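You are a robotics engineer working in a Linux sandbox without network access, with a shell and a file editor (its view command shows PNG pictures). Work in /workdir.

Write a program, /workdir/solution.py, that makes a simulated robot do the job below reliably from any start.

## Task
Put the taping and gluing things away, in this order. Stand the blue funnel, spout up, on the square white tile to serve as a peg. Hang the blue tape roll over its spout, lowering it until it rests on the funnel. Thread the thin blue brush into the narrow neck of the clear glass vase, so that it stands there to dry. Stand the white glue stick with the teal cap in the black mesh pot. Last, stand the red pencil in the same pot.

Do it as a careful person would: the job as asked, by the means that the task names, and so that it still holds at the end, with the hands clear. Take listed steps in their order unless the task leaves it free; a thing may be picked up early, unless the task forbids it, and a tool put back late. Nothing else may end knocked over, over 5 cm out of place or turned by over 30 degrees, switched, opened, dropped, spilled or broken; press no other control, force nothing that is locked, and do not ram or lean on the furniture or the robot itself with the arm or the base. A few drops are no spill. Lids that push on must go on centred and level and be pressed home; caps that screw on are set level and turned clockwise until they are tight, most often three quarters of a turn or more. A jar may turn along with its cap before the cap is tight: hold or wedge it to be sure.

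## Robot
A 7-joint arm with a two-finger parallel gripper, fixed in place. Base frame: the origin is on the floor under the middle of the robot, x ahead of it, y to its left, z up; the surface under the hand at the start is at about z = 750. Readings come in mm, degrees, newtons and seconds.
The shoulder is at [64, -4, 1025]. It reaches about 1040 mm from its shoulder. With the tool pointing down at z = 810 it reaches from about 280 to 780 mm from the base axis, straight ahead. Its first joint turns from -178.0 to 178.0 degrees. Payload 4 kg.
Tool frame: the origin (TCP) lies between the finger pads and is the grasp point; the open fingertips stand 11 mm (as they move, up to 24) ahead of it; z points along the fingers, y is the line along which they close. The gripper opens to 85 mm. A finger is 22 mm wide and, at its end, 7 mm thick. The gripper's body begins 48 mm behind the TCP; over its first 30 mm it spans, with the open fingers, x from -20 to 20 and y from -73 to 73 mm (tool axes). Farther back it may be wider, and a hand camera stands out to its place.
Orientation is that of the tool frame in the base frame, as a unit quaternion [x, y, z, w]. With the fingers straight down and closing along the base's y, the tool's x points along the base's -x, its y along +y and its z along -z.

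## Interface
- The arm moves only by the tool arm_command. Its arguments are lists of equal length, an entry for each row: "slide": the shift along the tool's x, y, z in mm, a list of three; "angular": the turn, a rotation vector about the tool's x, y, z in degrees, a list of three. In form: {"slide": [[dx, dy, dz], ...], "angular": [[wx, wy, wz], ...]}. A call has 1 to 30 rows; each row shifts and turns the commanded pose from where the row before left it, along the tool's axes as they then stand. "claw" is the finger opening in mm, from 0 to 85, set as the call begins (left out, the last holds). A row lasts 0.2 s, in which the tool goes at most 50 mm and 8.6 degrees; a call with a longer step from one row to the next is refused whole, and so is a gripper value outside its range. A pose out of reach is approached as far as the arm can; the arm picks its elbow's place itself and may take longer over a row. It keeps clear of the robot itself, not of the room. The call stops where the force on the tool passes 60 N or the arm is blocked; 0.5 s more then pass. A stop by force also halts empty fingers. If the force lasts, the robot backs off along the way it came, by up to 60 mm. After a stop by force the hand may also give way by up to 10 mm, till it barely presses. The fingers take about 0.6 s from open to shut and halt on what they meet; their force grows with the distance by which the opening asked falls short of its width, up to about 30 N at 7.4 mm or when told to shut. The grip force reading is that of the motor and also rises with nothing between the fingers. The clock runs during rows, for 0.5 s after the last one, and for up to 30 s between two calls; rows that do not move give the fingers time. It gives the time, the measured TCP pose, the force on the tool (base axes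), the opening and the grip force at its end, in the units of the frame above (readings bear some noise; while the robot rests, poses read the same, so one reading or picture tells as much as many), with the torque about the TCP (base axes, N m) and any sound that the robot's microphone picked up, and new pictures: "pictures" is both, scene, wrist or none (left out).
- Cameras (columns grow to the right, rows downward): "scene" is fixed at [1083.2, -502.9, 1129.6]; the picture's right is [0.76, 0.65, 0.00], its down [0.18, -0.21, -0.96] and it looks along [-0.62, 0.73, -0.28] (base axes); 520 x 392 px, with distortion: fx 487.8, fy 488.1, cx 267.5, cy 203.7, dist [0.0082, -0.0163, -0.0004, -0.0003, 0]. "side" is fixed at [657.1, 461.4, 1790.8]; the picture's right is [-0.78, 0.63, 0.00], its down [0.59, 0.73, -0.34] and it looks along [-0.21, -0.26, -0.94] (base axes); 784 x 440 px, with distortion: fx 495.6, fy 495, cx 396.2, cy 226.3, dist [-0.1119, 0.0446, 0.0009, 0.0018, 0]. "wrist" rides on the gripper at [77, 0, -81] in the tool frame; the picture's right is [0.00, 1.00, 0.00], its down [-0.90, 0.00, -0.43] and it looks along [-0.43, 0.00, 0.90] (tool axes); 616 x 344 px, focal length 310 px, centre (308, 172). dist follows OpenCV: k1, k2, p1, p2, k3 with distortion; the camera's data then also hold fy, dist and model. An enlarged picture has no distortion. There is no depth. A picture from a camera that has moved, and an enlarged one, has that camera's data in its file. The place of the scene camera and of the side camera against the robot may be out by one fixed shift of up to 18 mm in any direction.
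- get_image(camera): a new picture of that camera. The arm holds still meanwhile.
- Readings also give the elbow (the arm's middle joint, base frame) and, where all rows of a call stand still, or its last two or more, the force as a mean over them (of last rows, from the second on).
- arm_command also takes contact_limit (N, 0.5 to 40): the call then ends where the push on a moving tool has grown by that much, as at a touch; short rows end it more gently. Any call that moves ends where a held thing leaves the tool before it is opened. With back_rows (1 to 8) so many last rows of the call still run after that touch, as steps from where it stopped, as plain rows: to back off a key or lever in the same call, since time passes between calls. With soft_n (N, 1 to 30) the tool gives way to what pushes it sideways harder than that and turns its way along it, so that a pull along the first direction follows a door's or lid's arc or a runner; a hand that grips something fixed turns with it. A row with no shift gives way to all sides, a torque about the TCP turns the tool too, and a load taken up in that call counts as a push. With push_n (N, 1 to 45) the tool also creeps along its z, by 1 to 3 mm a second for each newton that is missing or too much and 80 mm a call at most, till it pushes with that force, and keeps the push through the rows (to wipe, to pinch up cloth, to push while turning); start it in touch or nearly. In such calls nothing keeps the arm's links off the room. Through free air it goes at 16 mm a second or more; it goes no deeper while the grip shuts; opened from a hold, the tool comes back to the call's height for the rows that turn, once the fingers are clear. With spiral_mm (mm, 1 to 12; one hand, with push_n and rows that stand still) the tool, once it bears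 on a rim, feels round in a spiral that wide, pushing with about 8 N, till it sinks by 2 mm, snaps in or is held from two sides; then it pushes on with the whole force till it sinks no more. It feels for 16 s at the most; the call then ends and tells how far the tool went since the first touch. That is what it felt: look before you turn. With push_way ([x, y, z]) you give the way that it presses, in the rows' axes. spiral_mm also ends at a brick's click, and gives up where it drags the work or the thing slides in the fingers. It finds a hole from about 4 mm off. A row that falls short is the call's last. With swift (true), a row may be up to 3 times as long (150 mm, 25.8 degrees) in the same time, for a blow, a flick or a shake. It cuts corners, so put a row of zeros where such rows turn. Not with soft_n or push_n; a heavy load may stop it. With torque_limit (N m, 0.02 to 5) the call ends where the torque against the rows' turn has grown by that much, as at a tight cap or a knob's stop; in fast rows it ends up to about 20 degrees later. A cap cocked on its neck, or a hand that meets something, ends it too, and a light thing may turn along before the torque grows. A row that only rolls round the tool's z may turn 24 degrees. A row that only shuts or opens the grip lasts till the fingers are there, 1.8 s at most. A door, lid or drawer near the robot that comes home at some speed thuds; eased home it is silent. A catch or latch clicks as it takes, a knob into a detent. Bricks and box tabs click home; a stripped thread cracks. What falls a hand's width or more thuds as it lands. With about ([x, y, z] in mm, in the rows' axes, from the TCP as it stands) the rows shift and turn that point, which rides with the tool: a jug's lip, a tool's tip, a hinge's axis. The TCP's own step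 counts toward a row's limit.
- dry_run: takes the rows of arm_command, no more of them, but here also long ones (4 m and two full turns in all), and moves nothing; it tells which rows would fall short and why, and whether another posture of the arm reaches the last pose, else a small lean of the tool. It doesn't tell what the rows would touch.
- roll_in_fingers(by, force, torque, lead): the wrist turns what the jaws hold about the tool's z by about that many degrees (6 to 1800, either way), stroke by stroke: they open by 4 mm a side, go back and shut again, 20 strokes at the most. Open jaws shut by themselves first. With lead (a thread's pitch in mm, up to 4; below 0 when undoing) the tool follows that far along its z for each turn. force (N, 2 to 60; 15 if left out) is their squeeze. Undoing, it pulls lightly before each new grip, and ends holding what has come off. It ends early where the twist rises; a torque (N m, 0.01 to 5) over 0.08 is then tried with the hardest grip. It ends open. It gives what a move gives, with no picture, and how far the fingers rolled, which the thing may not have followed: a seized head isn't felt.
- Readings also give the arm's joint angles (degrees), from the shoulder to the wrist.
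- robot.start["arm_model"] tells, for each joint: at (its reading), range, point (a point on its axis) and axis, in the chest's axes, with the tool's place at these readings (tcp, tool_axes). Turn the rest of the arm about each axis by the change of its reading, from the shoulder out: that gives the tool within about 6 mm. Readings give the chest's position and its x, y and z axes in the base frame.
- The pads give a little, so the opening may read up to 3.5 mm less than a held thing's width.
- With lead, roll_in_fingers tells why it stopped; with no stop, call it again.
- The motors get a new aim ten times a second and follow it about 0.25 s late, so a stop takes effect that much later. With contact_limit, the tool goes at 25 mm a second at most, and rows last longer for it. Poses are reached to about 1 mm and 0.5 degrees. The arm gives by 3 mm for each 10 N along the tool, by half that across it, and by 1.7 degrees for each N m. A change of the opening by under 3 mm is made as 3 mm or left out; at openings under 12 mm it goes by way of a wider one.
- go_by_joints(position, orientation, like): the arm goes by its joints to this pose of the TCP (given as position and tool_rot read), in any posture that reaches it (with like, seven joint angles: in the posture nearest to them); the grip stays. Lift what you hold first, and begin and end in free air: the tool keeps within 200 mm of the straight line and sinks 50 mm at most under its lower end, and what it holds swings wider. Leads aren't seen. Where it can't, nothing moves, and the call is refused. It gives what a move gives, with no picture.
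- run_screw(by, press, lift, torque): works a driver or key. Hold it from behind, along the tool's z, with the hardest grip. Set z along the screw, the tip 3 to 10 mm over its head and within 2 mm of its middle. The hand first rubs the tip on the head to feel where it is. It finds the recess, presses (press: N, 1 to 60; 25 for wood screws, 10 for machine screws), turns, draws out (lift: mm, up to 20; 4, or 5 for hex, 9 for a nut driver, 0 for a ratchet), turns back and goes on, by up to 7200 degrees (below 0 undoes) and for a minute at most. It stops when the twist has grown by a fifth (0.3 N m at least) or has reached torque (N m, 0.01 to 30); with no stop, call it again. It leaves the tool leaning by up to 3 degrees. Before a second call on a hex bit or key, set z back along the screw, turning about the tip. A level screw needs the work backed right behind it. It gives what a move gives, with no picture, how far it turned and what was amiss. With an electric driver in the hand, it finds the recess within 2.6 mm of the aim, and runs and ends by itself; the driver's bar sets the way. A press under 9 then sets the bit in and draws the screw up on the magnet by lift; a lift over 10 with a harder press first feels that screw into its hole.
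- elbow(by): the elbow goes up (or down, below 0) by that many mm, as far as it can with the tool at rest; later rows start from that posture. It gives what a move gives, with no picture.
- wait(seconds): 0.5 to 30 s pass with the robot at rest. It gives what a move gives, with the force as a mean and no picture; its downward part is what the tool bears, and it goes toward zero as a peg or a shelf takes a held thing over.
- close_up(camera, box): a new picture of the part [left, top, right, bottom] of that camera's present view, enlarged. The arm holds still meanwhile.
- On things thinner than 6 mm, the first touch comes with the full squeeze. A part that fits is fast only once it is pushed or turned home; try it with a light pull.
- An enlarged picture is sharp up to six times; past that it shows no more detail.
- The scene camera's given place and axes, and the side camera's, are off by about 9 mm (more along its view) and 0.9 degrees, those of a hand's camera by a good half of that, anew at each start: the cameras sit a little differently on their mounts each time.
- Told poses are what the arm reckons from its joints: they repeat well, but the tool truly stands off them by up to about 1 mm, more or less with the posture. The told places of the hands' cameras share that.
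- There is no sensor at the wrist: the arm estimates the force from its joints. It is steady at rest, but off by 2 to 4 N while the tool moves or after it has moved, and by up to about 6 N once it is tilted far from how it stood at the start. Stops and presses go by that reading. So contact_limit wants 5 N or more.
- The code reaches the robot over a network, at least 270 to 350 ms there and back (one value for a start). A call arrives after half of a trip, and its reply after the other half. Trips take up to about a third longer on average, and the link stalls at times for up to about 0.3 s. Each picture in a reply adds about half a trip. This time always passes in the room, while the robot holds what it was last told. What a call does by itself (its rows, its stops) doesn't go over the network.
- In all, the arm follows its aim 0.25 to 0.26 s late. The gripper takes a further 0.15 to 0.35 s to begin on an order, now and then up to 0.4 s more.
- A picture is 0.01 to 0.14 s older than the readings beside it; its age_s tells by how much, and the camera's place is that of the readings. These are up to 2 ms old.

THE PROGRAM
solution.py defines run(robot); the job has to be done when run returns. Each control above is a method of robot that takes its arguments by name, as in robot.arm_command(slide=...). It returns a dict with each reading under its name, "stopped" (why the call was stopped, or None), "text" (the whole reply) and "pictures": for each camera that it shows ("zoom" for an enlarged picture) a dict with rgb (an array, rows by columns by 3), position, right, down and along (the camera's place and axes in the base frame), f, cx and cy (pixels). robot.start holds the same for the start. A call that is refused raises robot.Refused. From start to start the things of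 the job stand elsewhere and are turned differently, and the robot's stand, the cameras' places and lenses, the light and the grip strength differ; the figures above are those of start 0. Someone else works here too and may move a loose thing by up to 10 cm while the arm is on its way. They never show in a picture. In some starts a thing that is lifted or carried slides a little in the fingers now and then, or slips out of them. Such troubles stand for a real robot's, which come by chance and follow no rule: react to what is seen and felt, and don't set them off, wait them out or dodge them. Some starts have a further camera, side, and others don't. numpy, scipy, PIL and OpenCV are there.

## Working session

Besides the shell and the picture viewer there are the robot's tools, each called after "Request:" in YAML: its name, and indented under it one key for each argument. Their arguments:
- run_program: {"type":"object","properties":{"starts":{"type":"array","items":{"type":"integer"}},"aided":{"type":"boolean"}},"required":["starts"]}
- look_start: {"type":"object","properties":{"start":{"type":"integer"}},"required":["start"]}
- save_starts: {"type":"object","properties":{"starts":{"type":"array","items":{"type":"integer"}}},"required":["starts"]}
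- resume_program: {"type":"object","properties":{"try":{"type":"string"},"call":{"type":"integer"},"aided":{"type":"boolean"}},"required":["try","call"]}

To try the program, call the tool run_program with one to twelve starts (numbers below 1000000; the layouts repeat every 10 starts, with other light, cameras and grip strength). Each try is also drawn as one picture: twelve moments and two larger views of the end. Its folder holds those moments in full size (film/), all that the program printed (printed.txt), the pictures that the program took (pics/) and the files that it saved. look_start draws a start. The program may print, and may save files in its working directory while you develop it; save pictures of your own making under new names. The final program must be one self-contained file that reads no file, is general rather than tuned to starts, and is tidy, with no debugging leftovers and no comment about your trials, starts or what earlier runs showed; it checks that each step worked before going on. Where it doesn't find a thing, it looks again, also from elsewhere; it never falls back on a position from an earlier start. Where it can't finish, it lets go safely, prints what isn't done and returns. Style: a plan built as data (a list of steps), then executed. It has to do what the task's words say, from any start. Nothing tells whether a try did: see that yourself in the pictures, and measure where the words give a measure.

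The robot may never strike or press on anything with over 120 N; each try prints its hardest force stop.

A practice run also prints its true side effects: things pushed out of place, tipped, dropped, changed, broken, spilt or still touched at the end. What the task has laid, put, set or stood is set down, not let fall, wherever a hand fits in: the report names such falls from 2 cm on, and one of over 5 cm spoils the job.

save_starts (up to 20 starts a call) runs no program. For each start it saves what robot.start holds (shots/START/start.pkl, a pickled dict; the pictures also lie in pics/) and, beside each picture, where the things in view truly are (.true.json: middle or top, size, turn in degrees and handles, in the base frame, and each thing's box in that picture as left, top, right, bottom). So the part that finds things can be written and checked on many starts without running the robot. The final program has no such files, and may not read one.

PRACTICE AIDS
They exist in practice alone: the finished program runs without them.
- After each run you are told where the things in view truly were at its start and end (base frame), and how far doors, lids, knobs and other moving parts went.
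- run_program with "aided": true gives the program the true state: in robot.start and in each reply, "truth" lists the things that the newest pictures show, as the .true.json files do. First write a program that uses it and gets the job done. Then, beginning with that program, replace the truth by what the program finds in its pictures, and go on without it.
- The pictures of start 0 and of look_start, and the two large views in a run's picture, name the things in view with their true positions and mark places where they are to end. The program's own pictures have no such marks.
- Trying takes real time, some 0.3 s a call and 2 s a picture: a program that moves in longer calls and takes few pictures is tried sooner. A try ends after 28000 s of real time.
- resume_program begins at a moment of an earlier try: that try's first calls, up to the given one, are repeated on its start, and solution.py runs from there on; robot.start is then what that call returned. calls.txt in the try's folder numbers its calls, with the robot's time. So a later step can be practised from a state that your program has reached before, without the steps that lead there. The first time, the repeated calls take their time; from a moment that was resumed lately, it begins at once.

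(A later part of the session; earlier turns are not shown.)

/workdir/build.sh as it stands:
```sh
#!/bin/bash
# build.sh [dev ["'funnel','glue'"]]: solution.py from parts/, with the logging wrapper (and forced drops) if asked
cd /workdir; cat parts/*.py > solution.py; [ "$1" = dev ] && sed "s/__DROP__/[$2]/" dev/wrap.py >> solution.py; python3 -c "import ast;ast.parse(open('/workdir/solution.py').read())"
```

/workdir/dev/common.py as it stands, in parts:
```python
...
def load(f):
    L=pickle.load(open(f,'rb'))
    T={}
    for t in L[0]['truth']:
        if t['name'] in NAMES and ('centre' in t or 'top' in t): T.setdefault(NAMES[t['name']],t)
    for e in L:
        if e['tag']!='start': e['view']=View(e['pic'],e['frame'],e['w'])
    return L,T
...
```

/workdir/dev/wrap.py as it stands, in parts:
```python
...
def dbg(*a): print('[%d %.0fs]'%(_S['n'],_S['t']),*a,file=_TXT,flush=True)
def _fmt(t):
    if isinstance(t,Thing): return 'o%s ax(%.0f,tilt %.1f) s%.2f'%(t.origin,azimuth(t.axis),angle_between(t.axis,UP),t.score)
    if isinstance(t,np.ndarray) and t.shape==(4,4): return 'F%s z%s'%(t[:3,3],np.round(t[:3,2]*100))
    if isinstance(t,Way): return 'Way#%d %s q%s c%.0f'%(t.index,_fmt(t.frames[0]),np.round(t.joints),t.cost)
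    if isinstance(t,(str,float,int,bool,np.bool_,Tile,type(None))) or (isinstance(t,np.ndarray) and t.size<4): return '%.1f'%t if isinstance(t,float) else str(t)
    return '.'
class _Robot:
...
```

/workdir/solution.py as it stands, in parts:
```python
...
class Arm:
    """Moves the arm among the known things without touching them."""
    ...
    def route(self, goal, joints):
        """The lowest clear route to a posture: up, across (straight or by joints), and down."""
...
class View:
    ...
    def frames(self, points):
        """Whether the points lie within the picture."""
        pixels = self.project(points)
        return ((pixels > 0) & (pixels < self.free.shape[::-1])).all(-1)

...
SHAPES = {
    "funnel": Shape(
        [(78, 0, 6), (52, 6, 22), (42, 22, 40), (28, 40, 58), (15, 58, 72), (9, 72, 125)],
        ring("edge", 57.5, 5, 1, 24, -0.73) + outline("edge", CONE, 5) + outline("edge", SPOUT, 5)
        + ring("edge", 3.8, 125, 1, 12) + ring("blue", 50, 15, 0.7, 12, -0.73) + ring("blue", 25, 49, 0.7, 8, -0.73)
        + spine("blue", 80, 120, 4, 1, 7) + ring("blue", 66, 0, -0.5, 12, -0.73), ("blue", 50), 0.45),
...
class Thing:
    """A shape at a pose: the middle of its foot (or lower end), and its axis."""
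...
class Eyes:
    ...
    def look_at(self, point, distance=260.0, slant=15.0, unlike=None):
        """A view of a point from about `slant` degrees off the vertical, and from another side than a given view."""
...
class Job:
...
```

Request:
run_program:
  starts: [40,41,42,43,44,45]

```text
start 40: the program ran to its end; ended at 396 s after 202 calls; force stops 0; side effects: none; picture: runs/025_start40/film.png
truly, at the start (base frame, mm): funnel middle [381.0, 562.0, 812.0], turned -136.0 degrees; ceramic tile top [283.0, 396.0, 758.0], turned -45.0 degrees; masking tape middle [385.0, 191.0, 762.0], turned 20.0 degrees; glue brush middle [786.0, 10.0, 755.0], turned -105.0 degrees; bud vase middle [589.0, 200.0, 825.0], turned 64.0 degrees; glue stick middle [444.0, 103.0, 798.0], turned -77.0 degrees; pen pot middle [749.0, -190.0, 799.0], turned 47.0 degrees; pencil middle [590.0, 34.0, 754.0], turned 6.0 degrees; ceramic tile middle [283.0, 396.0, 754.0], turned -45.0 degrees
truly, at the end (base frame, mm): funnel middle [278.0, 386.0, 820.0], turned -105.0 degrees; ceramic tile top [283.0, 396.0, 758.0], turned -45.0 degrees; masking tape middle [281.0, 395.0, 804.0], turned 24.0 degrees; glue brush middle [588.0, 201.0, 875.0], turned -60.0 degrees; bud vase middle [589.0, 200.0, 825.0], turned 64.0 degrees; glue stick middle [749.0, -189.0, 802.0], turned -58.0 degrees; pen pot middle [748.0, -190.0, 799.0], turned 46.0 degrees; pencil middle [719.0, -178.0, 840.0], turned 159.0 degrees; petal tray middle [919.0, -282.0, 759.0], turned -45.0 degrees; lighter trigger middle [1051.0, -97.0, 760.0], slid to -0.0 (shut 0.0, open 8.0); small ball iron middle [849.0, 185.0, 763.0], turned -40.0 degrees
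truly, parts that move: lighter trigger slides from 0 (shut) to 8 (open) mm: -0 at the start, -0 to -0 on the way, -0 at the end
Done: stand the funnel on the tile.
Done: hang the tape over the funnel.
Done: thread the brush into the vase.
Done: stand the glue stick in the pot.
Done: stand the pencil in the pot.

start 41: the program ran to its end; ended at 461 s after 245 calls; force stops 0; side effects: none; picture: runs/025_start41/film.png
truly, at the start (base frame, mm): funnel middle [365.0, 644.0, 812.0], turned -49.0 degrees; ceramic tile top [247.0, 502.0, 758.0], turned -45.0 degrees; masking tape middle [375.0, 307.0, 762.0], turned -176.0 degrees; glue brush middle [704.0, 51.0, 755.0], turned 56.0 degrees; bud vase middle [536.0, 334.0, 825.0], turned 31.0 degrees; glue stick middle [527.0, 135.0, 798.0], turned -136.0 degrees; pen pot middle [841.0, 2.0, 799.0], turned -41.0 degrees; pencil middle [655.0, 161.0, 754.0], turned 169.0 degrees
truly, at the end (base frame, mm): funnel middle [260.0, 503.0, 820.0], turned -6.0 degrees; ceramic tile top [247.0, 502.0, 758.0], turned -45.0 degrees; masking tape middle [250.0, 505.0, 804.0], turned -151.0 degrees; glue brush middle [535.0, 333.0, 874.0], turned 154.0 degrees; bud vase middle [536.0, 334.0, 825.0], turned 31.0 degrees; glue stick middle [840.0, 3.0, 802.0], turned 163.0 degrees; pen pot middle [841.0, 2.0, 799.0], turned -41.0 degrees; pencil middle [819.0, -22.0, 840.0], turned -113.0 degrees; petal tray middle [884.0, -177.0, 759.0], turned -45.0 degrees; long lighter middle [999.0, 13.0, 760.0], turned -45.0 degrees; lighter trigger middle [1016.0, 9.0, 760.0], slid to -0.0 (shut 0.0, open 8.0)
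truly, parts that move: lighter trigger slides from 0 (shut) to 8 (open) mm: -0 at the start, -0 to -0 on the way, -0 at the end
Trouble while trying to hang the tape over the funnel: it slipped out of the fingers.
Trouble while trying to thread the brush into the vase: it slipped out of the fingers.
Done: stand the funnel on the tile.
Done: hang the tape over the funnel.
Done: thread the brush into the vase.
Done: stand the glue stick in the pot.
Done: stand the pencil in the pot.

start 42: the program ran to its end; ended at 447 s after 223 calls; force stops 0; side effects: none; picture: runs/025_start42/film.png
truly, at the start (base frame, mm): funnel middle [366.0, 671.0, 812.0], turned 170.0 degrees; ceramic tile top [247.0, 502.0, 758.0], turned -45.0 degrees; masking tape middle [416.0, 409.0, 762.0], turned -47.0 degrees; glue brush middle [694.0, 295.0, 755.0], turned -37.0 degrees; bud vase middle [497.0, 320.0, 825.0], turned -165.0 degrees; glue stick middle [532.0, 175.0, 798.0], turned 141.0 degrees; pen pot middle [737.0, -96.0, 799.0], turned 45.0 degrees; pencil middle [752.0, 43.0, 754.0], turned 107.0 degrees
truly, at the end (base frame, mm): funnel middle [237.0, 498.0, 820.0], turned -150.0 degrees; ceramic tile top [247.0, 502.0, 758.0], turned -45.0 degrees; masking tape middle [245.0, 503.0, 804.0], turned -19.0 degrees; glue brush middle [497.0, 321.0, 875.0], turned -6.0 degrees; bud vase middle [497.0, 320.0, 825.0], turned -165.0 degrees; glue stick middle [738.0, -95.0, 802.0], turned 81.0 degrees; pen pot middle [737.0, -96.0, 799.0], turned 45.0 degrees; pencil middle [706.0, -105.0, 840.0], turned -153.0 degrees; petal tray middle [884.0, -177.0, 759.0], turned -45.0 degrees
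truly, parts that move: lighter trigger slides from 0 (shut) to 8 (open) mm: -0 at the start, -0 to -0 on the way, -0 at the end
Done: stand the funnel on the tile.
Done: hang the tape over the funnel.
Done: thread the brush into the vase.
Done: stand the glue stick in the pot.
Done: stand the pencil in the pot.

start 43: the program ran to its end; ended at 475 s after 241 calls; force stops 0; side effects: none; picture: runs/025_start43/film.png
truly, at the start (base frame, mm): funnel middle [542.0, 523.0, 812.0], turned 148.0 degrees; ceramic tile top [318.0, 431.0, 758.0], turned -45.0 degrees; masking tape middle [443.0, 256.0, 762.0], turned -43.0 degrees; glue brush middle [746.0, 217.0, 755.0], turned -48.0 degrees; bud vase middle [546.0, 192.0, 825.0], turned -144.0 degrees; glue stick middle [500.0, 371.0, 798.0], turned -3.0 degrees; pen pot middle [736.0, -141.0, 799.0], turned -134.0 degrees; pencil middle [625.0, 82.0, 754.0], turned 6.0 degrees
truly, at the end (base frame, mm): funnel middle [311.0, 429.0, 820.0], turned -178.0 degrees; ceramic tile top [318.0, 431.0, 758.0], turned -45.0 degrees; masking tape middle [320.0, 430.0, 805.0], turned -14.0 degrees; glue brush middle [545.0, 192.0, 875.0], turned -18.0 degrees; bud vase middle [546.0, 192.0, 825.0], turned -144.0 degrees; glue stick middle [736.0, -141.0, 802.0], turned -30.0 degrees; pen pot middle [736.0, -141.0, 799.0], turned -134.0 degrees; pencil middle [725.0, -111.0, 840.0], turned 115.0 degrees; petal tray middle [955.0, -247.0, 759.0], turned -45.0 degrees
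truly, parts that move: lighter trigger slides from 0 (shut) to 8 (open) mm: -0 at the start, -0 to -0 on the way, -0 at the end
Trouble while trying to stand the funnel on the tile: it slipped out of the fingers.
Done: stand the funnel on the tile.
Done: hang the tape over the funnel.
Done: thread the brush into the vase.
Done: stand the glue stick in the pot.
Done: stand the pencil in the pot.

start 44: the program ran to its end; ended at 425 s after 221 calls; force stops 0; side effects: none; picture: runs/025_start44/film.png
truly, at the start (base frame, mm): funnel middle [411.0, 521.0, 812.0], turned -109.0 degrees; ceramic tile top [247.0, 361.0, 758.0], turned -45.0 degrees; masking tape middle [322.0, 178.0, 762.0], turned 42.0 degrees; glue brush middle [725.0, 8.0, 755.0], turned 145.0 degrees; bud vase middle [602.0, 157.0, 825.0], turned 179.0 degrees; glue stick middle [363.0, 91.0, 798.0], turned 129.0 degrees; pen pot middle [530.0, -26.0, 799.0], turned -7.0 degrees; pencil middle [680.0, -77.0, 754.0], turned 171.0 degrees
truly, at the end (base frame, mm): funnel middle [255.0, 355.0, 820.0], turned -53.0 degrees; ceramic tile top [247.0, 361.0, 758.0], turned -45.0 degrees; masking tape middle [249.0, 363.0, 803.0], turned 38.0 degrees; glue brush middle [600.0, 157.0, 875.0], turned -44.0 degrees; bud vase middle [602.0, 157.0, 825.0], turned 179.0 degrees; glue stick middle [529.0, -25.0, 802.0], turned 124.0 degrees; pen pot middle [530.0, -26.0, 799.0], turned -7.0 degrees; pencil middle [505.0, -45.0, 840.0], turned -135.0 degrees; brooch plate middle [582.0, 250.0, 751.0], turned -45.0 degrees; small ball iron middle [814.0, 150.0, 763.0], turned -40.0 degrees; dish of fabric glue middle [522.0, 310.0, 756.0], turned -45.0 degrees; silk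 petal middle [779.0, 236.0, 759.0], its own corners [[754.0, 238.0, 757.0], [777.0, 208.0, 757.0], [804.0, 245.0, 761.0], [777.0, 259.0, 757.0]], 100% lying open; silk petal middle [775.0, 237.0, 756.0], its own corners [[748.0, 240.0, 756.0], [776.0, 207.0, 756.0], [804.0, 238.0, 757.0], [777.0, 264.0, 756.0]], 100% lying open; silk petal middle [738.0, 301.0, 756.0], its own corners [[711.0, 307.0, 757.0], [739.0, 274.0, 757.0], [772.0, 313.0, 756.0], [736.0, 328.0, 756.0]], 100% lying open; silk petal middle [805.0, 246.0, 756.0], its own corners [[780.0, 244.0, 756.0], [803.0, 219.0, 756.0], [826.0, 242.0, 757.0], [812.0, 276.0, 757.0]], 100% lying open; silk petal middle [828.0, 226.0, 757.0], its own corners [[804.0, 221.0, 758.0], [820.0, 201.0, 757.0], [853.0, 224.0, 757.0], [820.0, 257.0, 760.0]], 100% lying open
truly, parts that move: lighter trigger slides from 0 (shut) to 8 (open) mm: -0 at the start, -0 to -0 on the way, -0 at the end
Done: stand the funnel on the tile.
Done: hang the tape over the funnel.
Done: thread the brush into the vase.
Done: stand the glue stick in the pot.
Done: stand the pencil in the pot.

start 45: the program ran to its end; ended at 478 s after 249 calls; force stops 0; side effects: none; picture: runs/025_start45/film.png
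truly, at the start (base frame, mm): funnel middle [439.0, 495.0, 812.0], turned 115.0 degrees; ceramic tile top [247.0, 361.0, 758.0], turned -45.0 degrees; masking tape middle [332.0, 156.0, 762.0], turned -158.0 degrees; glue brush middle [590.0, 103.0, 755.0], turned 142.0 degrees; bud vase middle [472.0, 236.0, 825.0], turned -41.0 degrees; glue stick middle [489.0, 23.0, 798.0], turned 174.0 degrees; pen pot middle [723.0, -226.0, 799.0], turned -78.0 degrees; pencil middle [652.0, -143.0, 754.0], turned 64.0 degrees
truly, at the end (base frame, mm): funnel middle [246.0, 373.0, 820.0], turned 86.0 degrees; ceramic tile top [247.0, 361.0, 758.0], turned -45.0 degrees; masking tape middle [246.0, 363.0, 803.0], turned -124.0 degrees; glue brush middle [472.0, 234.0, 875.0], turned 176.0 degrees; bud vase middle [472.0, 236.0, 825.0], turned -41.0 degrees; glue stick middle [724.0, -227.0, 802.0], turned 120.0 degrees; pen pot middle [723.0, -226.0, 799.0], turned -78.0 degrees; pencil middle [699.0, -205.0, 840.0], turned 139.0 degrees; petal tray middle [884.0, -318.0, 759.0], turned -45.0 degrees
truly, parts that move: lighter trigger slides from 0 (shut) to 8 (open) mm: -0 at the start, -0 to -0 on the way, -0 at the end
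Trouble while trying to stand the glue stick in the pot: it slipped out of the fingers.
Trouble while trying to stand the glue stick in the pot: it slipped out of the fingers.
Done: stand the funnel on the tile.
Done: hang the tape over the funnel.
Done: thread the brush into the vase.
Done: stand the glue stick in the pot.
Done: stand the pencil in the pot.
```

```bash
cd /workdir; cmp solution.py dev/solution_clean1.py && echo same; ls runs | tail -8; ls runs/025_start40 runs/025_start40/film
```

```text
same
024_start35
024_start38
025_start40
025_start41
025_start42
025_start43
025_start44
025_start45
runs/025_start40:
calls.txt
film
film.png
pics
printed.txt
solution.py

runs/025_start40/film:
00_0s.png
01_23s.png
02_42s.png
03_87s.png
04_107s.png
05_129s.png
06_157s.png
07_192s.png
08_228s.png
09_287s.png
10_339s.png
11_396s.png
```

View /workdir/runs/025_start41/film.png

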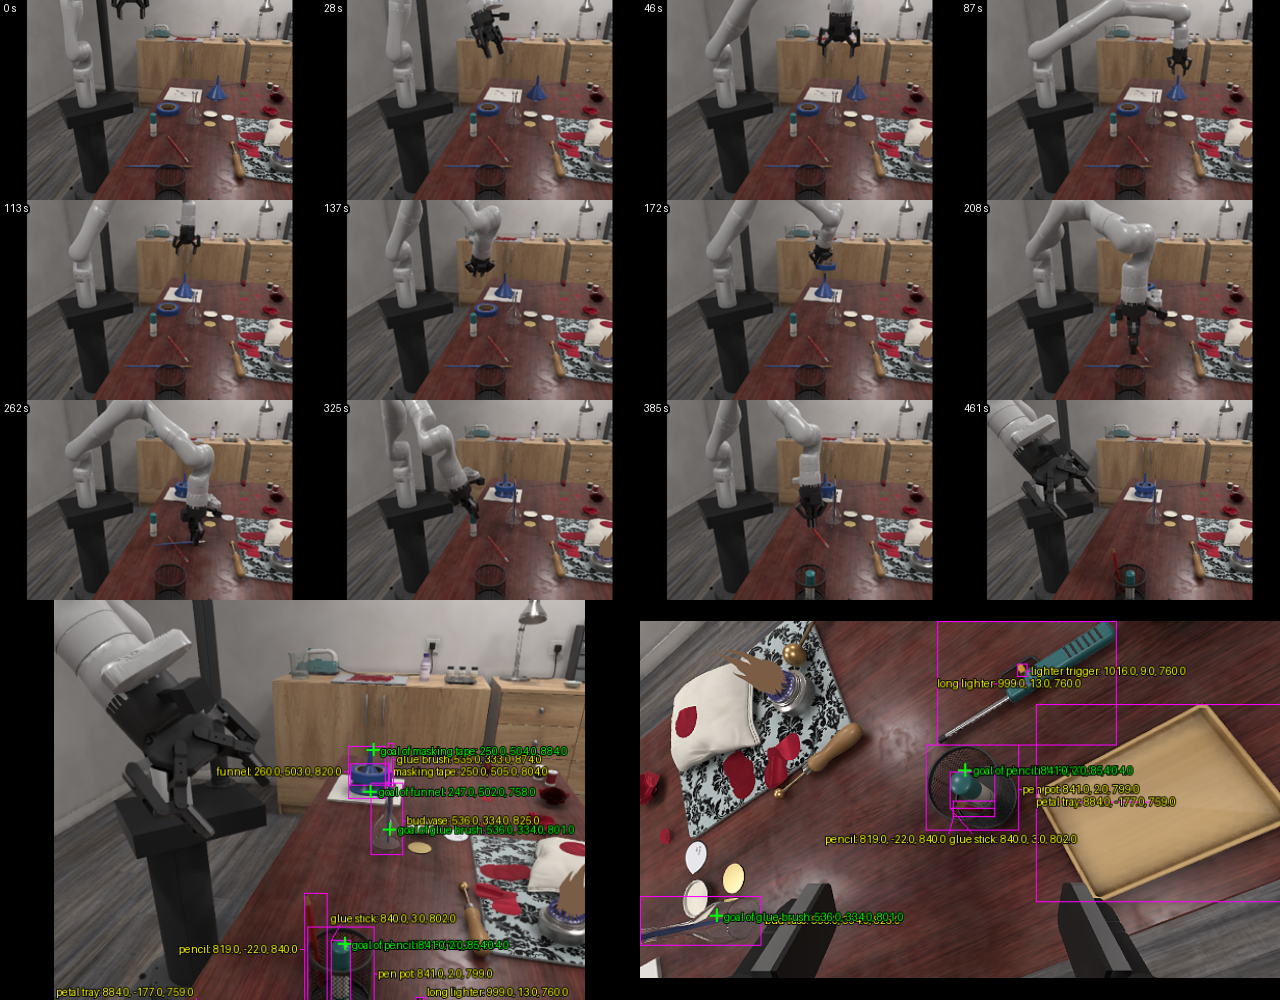

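Request:
run_program:
  starts: [46,47,48,49,50,51]

```text
start 46: the program ran to its end; ended at 412 s after 205 calls; force stops 0; side effects: none; picture: runs/026_start46/film.png
truly, at the start (base frame, mm): funnel middle [366.0, 609.0, 812.0], turned 61.0 degrees; ceramic tile top [212.0, 467.0, 758.0], turned -45.0 degrees; masking tape middle [392.0, 357.0, 762.0], turned 39.0 degrees; glue brush middle [661.0, 265.0, 755.0], turned 122.0 degrees; bud vase middle [557.0, 232.0, 825.0], turned 90.0 degrees; glue stick middle [324.0, 177.0, 798.0], turned 6.0 degrees; pen pot middle [651.0, -65.0, 799.0], turned -77.0 degrees; pencil middle [484.0, 53.0, 754.0], turned 146.0 degrees; ceramic tile middle [212.0, 467.0, 754.0], turned -45.0 degrees
truly, at the end (base frame, mm): funnel middle [209.0, 477.0, 820.0], turned 116.0 degrees; ceramic tile top [212.0, 467.0, 758.0], turned -45.0 degrees; masking tape middle [213.0, 468.0, 805.0], turned 44.0 degrees; glue brush middle [557.0, 233.0, 875.0], turned -50.0 degrees; bud vase middle [557.0, 232.0, 825.0], turned 90.0 degrees; glue stick middle [651.0, -64.0, 802.0], turned 22.0 degrees; pen pot middle [651.0, -65.0, 799.0], turned -77.0 degrees; pencil middle [622.0, -52.0, 840.0], turned 160.0 degrees; small ball iron middle [778.0, 256.0, 763.0], turned -40.0 degrees; petal tray middle [849.0, -212.0, 759.0], turned -45.0 degrees; lighter trigger middle [981.0, -26.0, 760.0], slid to -0.0 (shut 0.0, open 8.0); silk petal middle [744.0, 342.0, 759.0], its own corners [[719.0, 344.0, 757.0], [742.0, 314.0, 757.0], [769.0, 351.0, 761.0], [742.0, 365.0, 757.0]], 100% lying open
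truly, parts that move: lighter trigger slides from 0 (shut) to 8 (open) mm: -0 at the start, -0 to -0 on the way, -0 at the end
Done: stand the funnel on the tile.
Done: hang the tape over the funnel.
Done: thread the brush into the vase.
Done: stand the glue stick in the pot.
Done: stand the pencil in the pot.

start 47: the program ran to its end; ended at 420 s after 211 calls; force stops 0; side effects: none; picture: runs/026_start47/film.png
truly, at the start (base frame, mm): funnel middle [471.0, 442.0, 812.0], turned -149.0 degrees; ceramic tile top [247.0, 361.0, 758.0], turned -45.0 degrees; masking tape middle [415.0, 69.0, 762.0], turned 153.0 degrees; glue brush middle [810.0, 27.0, 755.0], turned 160.0 degrees; bud vase middle [606.0, 96.0, 825.0], turned -131.0 degrees; glue stick middle [542.0, 40.0, 798.0], turned -111.0 degrees; pen pot middle [656.0, -104.0, 799.0], turned 178.0 degrees; pencil middle [583.0, -44.0, 754.0], turned -135.0 degrees; ceramic tile middle [247.0, 361.0, 754.0], turned -45.0 degrees
truly, at the end (base frame, mm): funnel middle [236.0, 358.0, 820.0], turned -173.0 degrees; ceramic tile top [247.0, 361.0, 758.0], turned -45.0 degrees; masking tape middle [247.0, 359.0, 804.0], turned 166.0 degrees; glue brush middle [606.0, 96.0, 875.0], turned 75.0 degrees; bud vase middle [606.0, 96.0, 825.0], turned -131.0 degrees; glue stick middle [655.0, -104.0, 802.0], turned -151.0 degrees; pen pot middle [656.0, -104.0, 799.0], turned 179.0 degrees; pencil middle [623.0, -103.0, 840.0], turned 164.0 degrees; petal tray middle [884.0, -318.0, 759.0], turned -45.0 degrees
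truly, parts that move: lighter trigger slides from 0 (shut) to 8 (open) mm: -0 at the start, -0 to -0 on the way, -0 at the end
Done: stand the funnel on the tile.
Done: hang the tape over the funnel.
Done: thread the brush into the vase.
Done: stand the glue stick in the pot.
Done: stand the pencil in the pot.

start 48: the program ran to its end; ended at 484 s after 244 calls; force stops 0; side effects: none; picture: runs/026_start48/film.png
truly, at the start (base frame, mm): funnel middle [456.0, 550.0, 812.0], turned 37.0 degrees; ceramic tile top [247.0, 431.0, 758.0], turned -45.0 degrees; masking tape middle [402.0, 287.0, 762.0], turned 128.0 degrees; glue brush middle [772.0, 95.0, 755.0], turned -59.0 degrees; bud vase middle [572.0, 196.0, 825.0], turned -23.0 degrees; glue stick middle [657.0, 104.0, 798.0], turned 116.0 degrees; pen pot middle [704.0, -71.0, 799.0], turned -28.0 degrees; pencil middle [489.0, 233.0, 754.0], turned -136.0 degrees
truly, at the end (base frame, mm): funnel middle [261.0, 434.0, 820.0], turned 8.0 degrees; ceramic tile top [247.0, 431.0, 758.0], turned -45.0 degrees; masking tape middle [250.0, 433.0, 804.0], turned 135.0 degrees; glue brush middle [572.0, 197.0, 875.0], turned -53.0 degrees; bud vase middle [572.0, 196.0, 825.0], turned -23.0 degrees; glue stick middle [705.0, -70.0, 802.0], turned 76.0 degrees; pen pot middle [704.0, -71.0, 799.0], turned -28.0 degrees; pencil middle [687.0, -97.0, 840.0], turned -135.0 degrees; small ball iron middle [814.0, 220.0, 763.0], turned -40.0 degrees; silk petal middle [780.0, 306.0, 759.0], its own corners [[754.0, 309.0, 757.0], [777.0, 279.0, 757.0], [804.0, 315.0, 761.0], [778.0, 330.0, 757.0]], 100% lying open; silk petal middle [775.0, 308.0, 756.0], its own corners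 [[748.0, 310.0, 756.0], [776.0, 278.0, 756.0], [804.0, 309.0, 757.0], [777.0, 335.0, 756.0]], 100% lying open; brooch plate middle [582.0, 320.0, 751.0], turned -45.0 degrees; silk petal middle [828.0, 296.0, 757.0], its own corners [[804.0, 292.0, 758.0], [820.0, 271.0, 757.0], [854.0, 295.0, 757.0], [820.0, 327.0, 760.0]], 100% lying open; silk petal middle [805.0, 317.0, 756.0], its own corners [[781.0, 315.0, 756.0], [803.0, 290.0, 756.0], [826.0, 313.0, 757.0], [812.0, 347.0, 757.0]], 100% lying open; silk petal middle [738.0, 371.0, 756.0], its own corners [[711.0, 377.0, 757.0], [739.0, 345.0, 757.0], [772.0, 384.0, 756.0], [736.0, 398.0, 756.0]], 100% lying open
truly, parts that move: lighter trigger slides from 0 (shut) to 8 (open) mm: -0 at the start, -0 to -0 on the way, -0 at the end
Trouble while trying to hang the tape over the funnel: it slipped out of the fingers.
Done: stand the funnel on the tile.
Done: hang the tape over the funnel.
Done: thread the brush into the vase.
Done: stand the glue stick in the pot.
Done: stand the pencil in the pot.

start 49: the program ran to its end; ended at 462 s after 226 calls; force stops 0; side effects: none; picture: runs/026_start49/film.png
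truly, at the start (base frame, mm): funnel middle [452.0, 577.0, 812.0], turned 46.0 degrees; ceramic tile top [283.0, 467.0, 758.0], turned -45.0 degrees; masking tape middle [364.0, 267.0, 762.0], turned 23.0 degrees; glue brush middle [812.0, 154.0, 755.0], turned -74.0 degrees; bud vase middle [694.0, 275.0, 825.0], turned -153.0 degrees; glue stick middle [627.0, 130.0, 798.0], turned 26.0 degrees; pen pot middle [800.0, -7.0, 799.0], turned 52.0 degrees; pencil middle [602.0, 21.0, 754.0], turned 118.0 degrees
truly, at the end (base frame, mm): funnel middle [288.0, 480.0, 820.0], turned 77.0 degrees; ceramic tile top [283.0, 467.0, 758.0], turned -45.0 degrees; masking tape middle [286.0, 470.0, 803.0], turned 17.0 degrees; glue brush middle [693.0, 274.0, 874.0], turned -42.0 degrees; bud vase middle [694.0, 275.0, 825.0], turned -153.0 degrees; glue stick middle [800.0, -6.0, 802.0], turned 1.0 degrees; pen pot middle [800.0, -7.0, 799.0], turned 52.0 degrees; pencil middle [776.0, -27.0, 840.0], turned -142.0 degrees; small ball iron middle [849.0, 256.0, 763.0], turned -40.0 degrees; silk petal middle [815.0, 342.0, 759.0], its own corners [[789.0, 344.0, 757.0], [812.0, 314.0, 757.0], [839.0, 351.0, 761.0], [813.0, 365.0, 757.0]], 100% lying open; silk petal middle [810.0, 343.0, 756.0], its own corners [[784.0, 346.0, 756.0], [812.0, 314.0, 756.0], [839.0, 344.0, 757.0], [813.0, 370.0, 756.0]], 100% lying open; silk petal middle [864.0, 332.0, 757.0], its own corners [[840.0, 327.0, 758.0], [855.0, 307.0, 757.0], [889.0, 331.0, 757.0], [855.0, 363.0, 760.0]], 100% lying open; silk petal middle [840.0, 352.0, 756.0], its own corners [[816.0, 351.0, 756.0], [838.0, 326.0, 756.0], [861.0, 348.0, 757.0], [847.0, 382.0, 757.0]], 100% lying open; petal tray middle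 [919.0, -212.0, 759.0], turned -45.0 degrees; long lighter middle [1035.0, -22.0, 760.0], turned -45.0 degrees
truly, parts that move: lighter trigger slides from 0 (shut) to 8 (open) mm: -0 at the start, -0 to -0 on the way, -0 at the end
Done: stand the funnel on the tile.
Done: hang the tape over the funnel.
Done: thread the brush into the vase.
Done: stand the glue stick in the pot.
Done: stand the pencil in the pot.

start 50: the program ran to its end; ended at 393 s after 199 calls; force stops 0; side effects: none; picture: runs/026_start50/film.png
truly, at the start (base frame, mm): funnel middle [381.0, 562.0, 812.0], turned -136.0 degrees; ceramic tile top [283.0, 396.0, 758.0], turned -45.0 degrees; masking tape middle [385.0, 191.0, 762.0], turned 20.0 degrees; glue brush middle [786.0, 10.0, 755.0], turned -105.0 degrees; bud vase middle [589.0, 200.0, 825.0], turned 64.0 degrees; glue stick middle [444.0, 103.0, 798.0], turned -77.0 degrees; pen pot middle [749.0, -190.0, 799.0], turned 47.0 degrees; pencil middle [590.0, 34.0, 754.0], turned 6.0 degrees; ceramic tile middle [283.0, 396.0, 754.0], turned -45.0 degrees
truly, at the end (base frame, mm): funnel middle [286.0, 386.0, 820.0], turned -80.0 degrees; ceramic tile top [283.0, 396.0, 758.0], turned -45.0 degrees; masking tape middle [285.0, 396.0, 805.0], turned 24.0 degrees; glue brush middle [588.0, 202.0, 874.0], turned -177.0 degrees; bud vase middle [589.0, 200.0, 825.0], turned 64.0 degrees; glue stick middle [749.0, -190.0, 802.0], turned -58.0 degrees; pen pot middle [749.0, -190.0, 799.0], turned 47.0 degrees; pencil middle [721.0, -175.0, 840.0], turned 151.0 degrees; petal tray middle [919.0, -282.0, 759.0], turned -45.0 degrees; long lighter middle [1035.0, -93.0, 760.0], turned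 -45.0 degrees; small ball iron middle [849.0, 185.0, 763.0], turned -40.0 degrees
truly, parts that move: lighter trigger slides from 0 (shut) to 8 (open) mm: -0 at the start, -0 to -0 on the way, -0 at the end
Done: stand the funnel on the tile.
Done: hang the tape over the funnel.
Done: thread the brush into the vase.
Done: stand the glue stick in the pot.
Done: stand the pencil in the pot.

start 51: the program ran to its end; ended at 466 s after 262 calls; force stops 0; side effects: none; picture: runs/026_start51/film.png
truly, at the start (base frame, mm): funnel middle [365.0, 644.0, 812.0], turned -49.0 degrees; ceramic tile top [247.0, 502.0, 758.0], turned -45.0 degrees; masking tape middle [375.0, 307.0, 762.0], turned -176.0 degrees; glue brush middle [704.0, 51.0, 755.0], turned 56.0 degrees; bud vase middle [536.0, 334.0, 825.0], turned 31.0 degrees; glue stick middle [527.0, 135.0, 798.0], turned -136.0 degrees; pen pot middle [841.0, 2.0, 799.0], turned -41.0 degrees; pencil middle [655.0, 161.0, 754.0], turned 169.0 degrees
truly, at the end (base frame, mm): funnel middle [258.0, 501.0, 820.0], turned -9.0 degrees; ceramic tile top [247.0, 502.0, 758.0], turned -45.0 degrees; masking tape middle [247.0, 503.0, 805.0], turned -143.0 degrees; glue brush middle [535.0, 335.0, 875.0], turned -7.0 degrees; bud vase middle [536.0, 334.0, 825.0], turned 31.0 degrees; glue stick middle [841.0, 1.0, 802.0], turned -111.0 degrees; pen pot middle [841.0, 2.0, 799.0], turned -41.0 degrees; pencil middle [822.0, 27.0, 840.0], turned 132.0 degrees; petal tray middle [884.0, -176.0, 759.0], turned -45.0 degrees; lighter trigger middle [1016.0, 9.0, 760.0], slid to -0.0 (shut 0.0, open 8.0); long lighter middle [999.0, 13.0, 760.0], turned -45.0 degrees
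truly, parts that move: lighter trigger slides from 0 (shut) to 8 (open) mm: -0 at the start, -0 to -0 on the way, -0 at the end
Trouble while trying to hang the tape over the funnel: the fingers missed the tape.
NOT done: stand the funnel on the tile.
Done: hang the tape over the funnel.
Done: thread the brush into the vase.
Done: stand the glue stick in the pot.
Done: stand the pencil in the pot.
```

View /workdir/runs/026_start51/film.png

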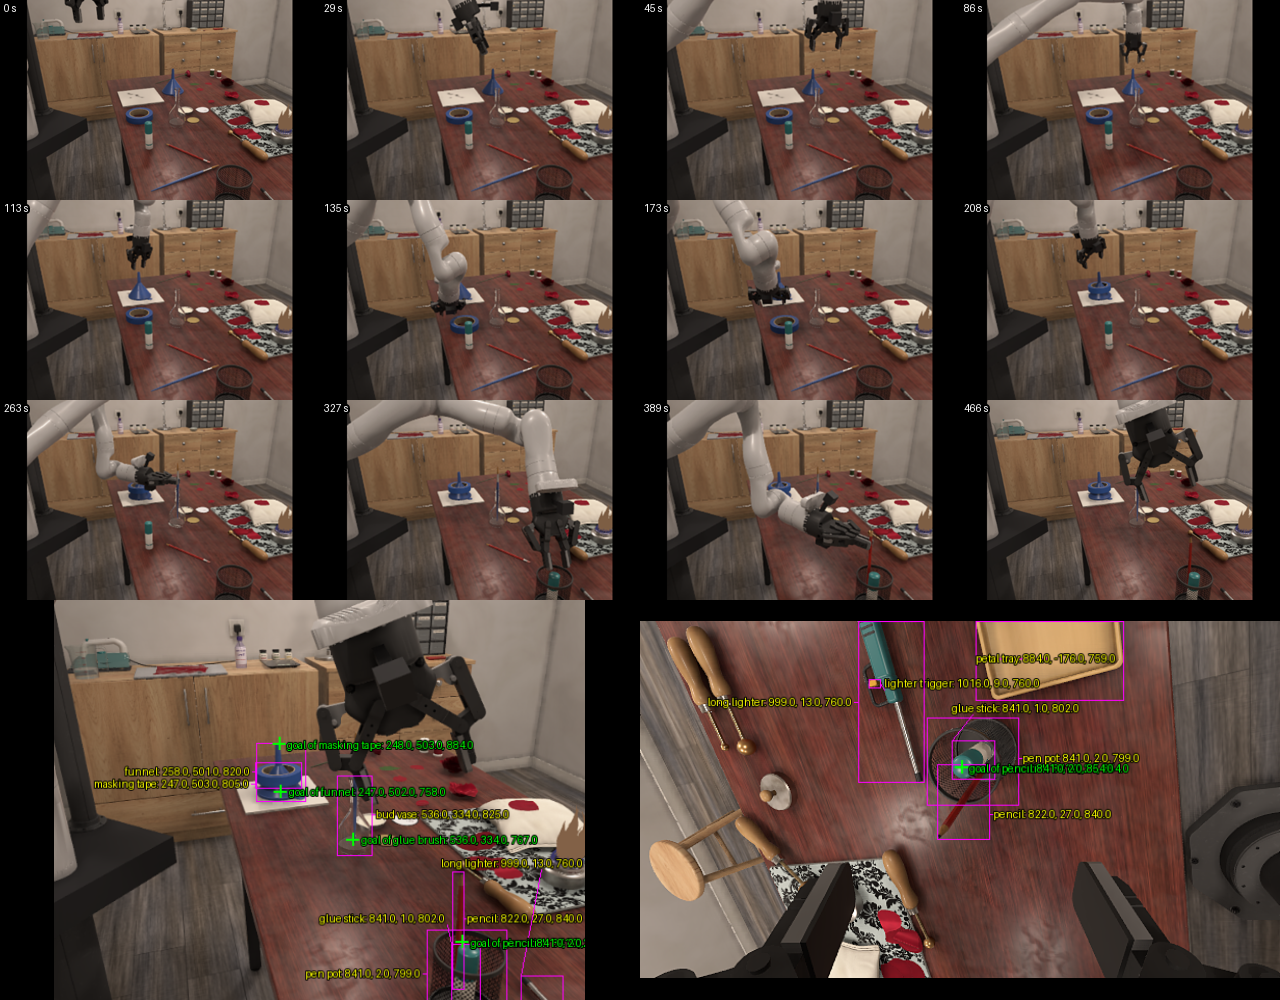

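```bash
cd /workdir
head -3 runs/026_start51/calls.txt | cut -c1-200; cut -c1-110 runs/026_start51/calls.txt | sed -n '55,95p;215,265p'; ls runs/026_start51/pics | grep png | tail -42 | tr '\n' ' '
```

```text
1 4.1 s go_by_joints
2 8.3 s go_by_joints
3 12.4 s go_by_joints
55 114.1 s arm_command
56 115.7 s arm_command
57 116.1 s get_image
58 118.1 s arm_command
59 118.5 s get_image
60 120.5 s arm_command
61 120.9 s get_image
62 123.6 s arm_command
63 124.6 s arm_command
64 125.0 s get_image
65 127.5 s arm_command
66 129.2 s arm_command
67 129.5 s get_image
68 130.8 s arm_command
69 133.4 s arm_command
70 134.7 s arm_command
71 135.0 s get_image
72 138.9 s arm_command
73 140.3 s arm_command
74 143.9 s arm_command
75 145.8 s arm_command
76 148.4 s arm_command
77 149.9 s go_by_joints
78 150.2 s get_image
79 152.5 s arm_command
80 152.8 s get_image
81 155.5 s arm_command
82 155.8 s get_image
83 157.9 s arm_command
84 158.2 s get_image
85 160.9 s arm_command
86 161.2 s get_image
87 164.1 s arm_command
88 165.1 s arm_command
89 165.5 s get_image
90 168.8 s arm_command
91 169.2 s get_image
92 172.8 s arm_command
93 174.2 s arm_command
94 174.5 s get_image
95 175.8 s arm_command
215 421.4 s go_by_joints
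216 423.4 s go_by_joints
217 425.1 s go_by_joints
218 426.8 s go_by_joints
219 428.1 s go_by_joints
220 429.5 s go_by_joints
221 430.9 s go_by_joints
222 432.3 s go_by_joints
223 433.6 s go_by_joints
224 435.0 s go_by_joints
225 436.4 s go_by_joints
226 437.7 s go_by_joints
227 439.1 s go_by_joints
228 440.5 s go_by_joints
229 441.8 s go_by_joints
230 443.2 s go_by_joints
231 444.6 s go_by_joints
232 445.9 s go_by_joints
233 448.4 s arm_command
234 448.7 s get_image
235 451.6 s arm_command
236 451.9 s get_image
237 454.5 s arm_command
238 454.8 s get_image
239 459.3 s arm_command
240 461.2 s go_by_joints
241 461.5 s get_image
242 464.1 s arm_command
243 465.8 s go_by_joints
244 466.1 s get_image
104_wrist.png 107_wrist.png 110_wrist.png 112_wrist.png 116_wrist.png 120_wrist.png 126_zoom.png 127_wrist.png 128_zoom.png 139_wrist.png 141_wrist.png 144_wrist.png 149_wrist.png 155_wrist.png 164_zoom.png 165_wrist.png 166_zoom.png 176_wrist.png 179_wrist.png 182_wrist.png 185_wrist.png 189_wrist.png 193_wrist.png 200_zoom.png 201_wrist.png 202_zoom.png 211_wrist.png 214_wrist.png 217_wrist.png 220_wrist.png 223_wrist.png 228_wrist.png 235_zoom.png 236_wrist.png 237_zoom.png 247_wrist.png 249_wrist.png 290_wrist.png 292_wrist.png 294_wrist.png 297_wrist.png 301_wrist.png 
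```

```bash
cd /workdir; sed -n 196,216p runs/026_start51/calls.txt; for d in runs/02[56]_*; do echo $d $(grep -c go_by_joints $d/calls.txt) $(awk '{print $4}' $d/calls.txt | uniq -c | grep go_by | sort -rn | head -3 | awk '{print $1}'); done; ./build.sh dev
```

```text
196 368.9 s arm_command
197 374.2 s go_by_joints
198 379.7 s go_by_joints
199 381.0 s arm_command
200 381.4 s close_up
201 382.0 s get_image
202 382.5 s close_up
203 383.9 s arm_command
204 388.9 s arm_command
205 393.4 s arm_command
206 394.8 s arm_command
207 396.6 s arm_command
208 398.5 s arm_command
209 400.1 s arm_command
210 402.9 s arm_command
211 403.2 s get_image
212 407.4 s arm_command
213 407.7 s get_image
214 417.9 s arm_command
215 421.4 s go_by_joints
216 423.4 s go_by_joints
runs/025_start40 22 4 2 1
runs/025_start41 22 4 1 1
runs/025_start42 26 3 3 2
runs/025_start43 30 5 4 2
runs/025_start44 24 4 2 1
runs/025_start45 18 1 1 1
runs/026_start46 24 4 3 2
runs/026_start47 31 4 4 3
runs/026_start48 25 4 1 1
runs/026_start49 26 4 3 2
runs/026_start50 22 4 2 1
runs/026_start51 42 18 4 3
```

Request:
run_program:
  starts: [51]
  aided: true

```text
start 51: the program ran to its end; ended at 405 s after 204 calls; force stops 0; side effects: none; picture: runs/027_start51/film.png
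truly, at the start (base frame, mm): funnel middle [365.0, 644.0, 812.0], turned -49.0 degrees; ceramic tile top [247.0, 502.0, 758.0], turned -45.0 degrees; masking tape middle [375.0, 307.0, 762.0], turned -176.0 degrees; glue brush middle [704.0, 51.0, 755.0], turned 56.0 degrees; bud vase middle [536.0, 334.0, 825.0], turned 31.0 degrees; glue stick middle [527.0, 135.0, 798.0], turned -136.0 degrees; pen pot middle [841.0, 2.0, 799.0], turned -41.0 degrees; pencil middle [655.0, 161.0, 754.0], turned 169.0 degrees
truly, at the end (base frame, mm): funnel middle [258.0, 501.0, 820.0], turned -8.0 degrees; ceramic tile top [247.0, 502.0, 758.0], turned -45.0 degrees; masking tape middle [247.0, 502.0, 805.0], turned -171.0 degrees; glue brush middle [535.0, 333.0, 875.0], turned -6.0 degrees; bud vase middle [536.0, 334.0, 825.0], turned 31.0 degrees; glue stick middle [842.0, 3.0, 802.0], turned -116.0 degrees; pen pot middle [841.0, 2.0, 799.0], turned -41.0 degrees; pencil middle [809.0, 8.0, 840.0], turned 161.0 degrees; petal tray middle [884.0, -176.0, 759.0], turned -45.0 degrees; lighter trigger middle [1016.0, 9.0, 760.0], slid to -0.0 (shut 0.0, open 8.0); long lighter middle [999.0, 13.0, 760.0], turned -45.0 degrees
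truly, parts that move: lighter trigger slides from 0 (shut) to 8 (open) mm: -0 at the start, -0 to -0 on the way, -0 at the end
Done: stand the funnel on the tile.
Done: hang the tape over the funnel.
Done: thread the brush into the vase.
Done: stand the glue stick in the pot.
Done: stand the pencil in the pot.
```

```bash
cd /workdir; ls runs/026_start51/pics | grep png | head -40 | tr '\n' ' '; python - <<'E'
import cv2,glob,numpy as np,re
fs=sorted(glob.glob('/workdir/runs/026_start51/pics/*_wrist.png'))
fs=[f for f in fs if 62<=int(re.findall(r'(\d+)_wrist',f)[0])<=100]
ims=[]
for f in fs[:12]:
    im=cv2.resize(cv2.imread(f),None,fx=0.7,fy=0.7); cv2.putText(im,f.split('/')[-1],(5,18),0,0.55,(0,255,255),2); ims.append(im)
while len(ims)%3: ims.append(ims[0]*0)
cv2.imwrite('/workdir/v/m.jpg',np.vstack([np.hstack(ims[i:i+3]) for i in range(0,len(ims),3)]))
E
```

```text
000_scene.png 000_side.png 000_wrist.png 007_wrist.png 011_wrist.png 015_wrist.png 019_wrist.png 023_wrist.png 026_wrist.png 029_wrist.png 030_zoom.png 031_zoom.png 032_zoom.png 033_zoom.png 034_zoom.png 035_zoom.png 036_zoom.png 040_wrist.png 042_wrist.png 048_wrist.png 055_wrist.png 061_wrist.png 062_zoom.png 072_wrist.png 074_wrist.png 077_wrist.png 080_wrist.png 084_wrist.png 089_wrist.png 097_wrist.png 100_wrist.png 102_wrist.png 104_wrist.png 107_wrist.png 110_wrist.png 112_wrist.png 116_wrist.png 120_wrist.png 126_zoom.png 127_wrist.png 
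```

View /workdir/v/m.jpg

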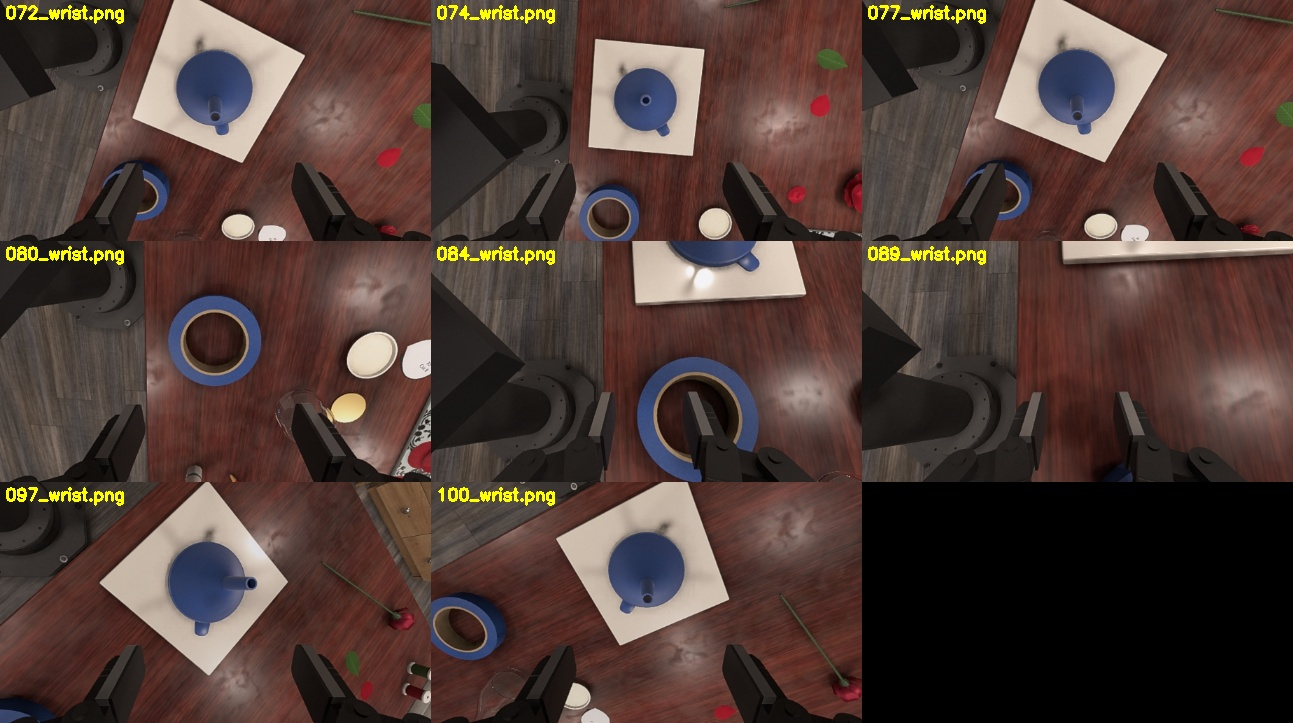

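```bash
cd /workdir; cat build.sh; cat > dev/swingtest.py <<'E'

def run(robot):
    r=_Robot.__new__(_Robot); r.r=robot; r.start=dict(robot.start); r.Refused=robot.Refused
    r.start['pictures']={c:robot.get_image(camera=c)['pictures'][c] for c in ('scene','wrist')}
    import pickle
    s=pickle.load(open('/workdir/shots/1/start.pkl','rb')) if False else None
    r.start.setdefault('arm_model',_MODEL)
    r.start.setdefault('chest position',[0,0,1025.])
    j=Job(r); T=j.things
    for n,p in dict(funnel=(247,503,758),tape=(247,503,792),vase=(536,334,750),brush=(535,335,760),pot=(841,2,750),glue=(841,1,753),pencil=(826,21,753)).items():
        T[n]=Thing(SHAPES[n],np.array(p,float))
    a=j.arm
    g=robot.go_by_joints
    class P:
        Refused=robot.Refused
        def __getattr__(s,k): return getattr(r,k)
        def go_by_joints(s,**kw):
            dbg('ask',np.round(kw['like'],1),np.round(kw['position']))
            rep=r.go_by_joints(**kw); dbg('got',rep['joint angles'],rep['position']); return rep
    a.robot=P()
    dbg('start',a.joints,_fmt(a.frame))
    tr=Arm.travel
    def travel(s,way):
        x=s.route(way.frames[0],way.joints); dbg('travel',_fmt(way),_fmt(x[0]),_fmt(x[1]),x[2] is not None); tr(s,way); dbg('now',s.joints)
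    Arm.travel=travel
    try: j.eyes.look_at(T['funnel'].middle,270,15)
    except Trouble as e: dbg('T',e)
    print(open('dbg.txt').read()[:3500])
E
python - <<'E'
import pickle,glob
f=sorted(glob.glob('/workdir/shots/*/start.pkl'))[0]
s=pickle.load(open(f,'rb')); print(f,s['chest position'])
open('/workdir/solution.py','a').write('\n_MODEL=%r\n'%s['arm_model']+open('/workdir/dev/swingtest.py').read())
E
```

```text
#!/bin/bash
# build.sh [dev ["'funnel','glue'"]]: solution.py from parts/, with the logging wrapper (and forced drops) if asked
cd /workdir; cat parts/*.py > solution.py; [ "$1" = dev ] && sed "s/__DROP__/[$2]/" dev/wrap.py >> solution.py; python3 -c "import ast;ast.parse(open('/workdir/solution.py').read())"
/workdir/shots/0/start.pkl [0.1, 0.1, 1024.8]
```

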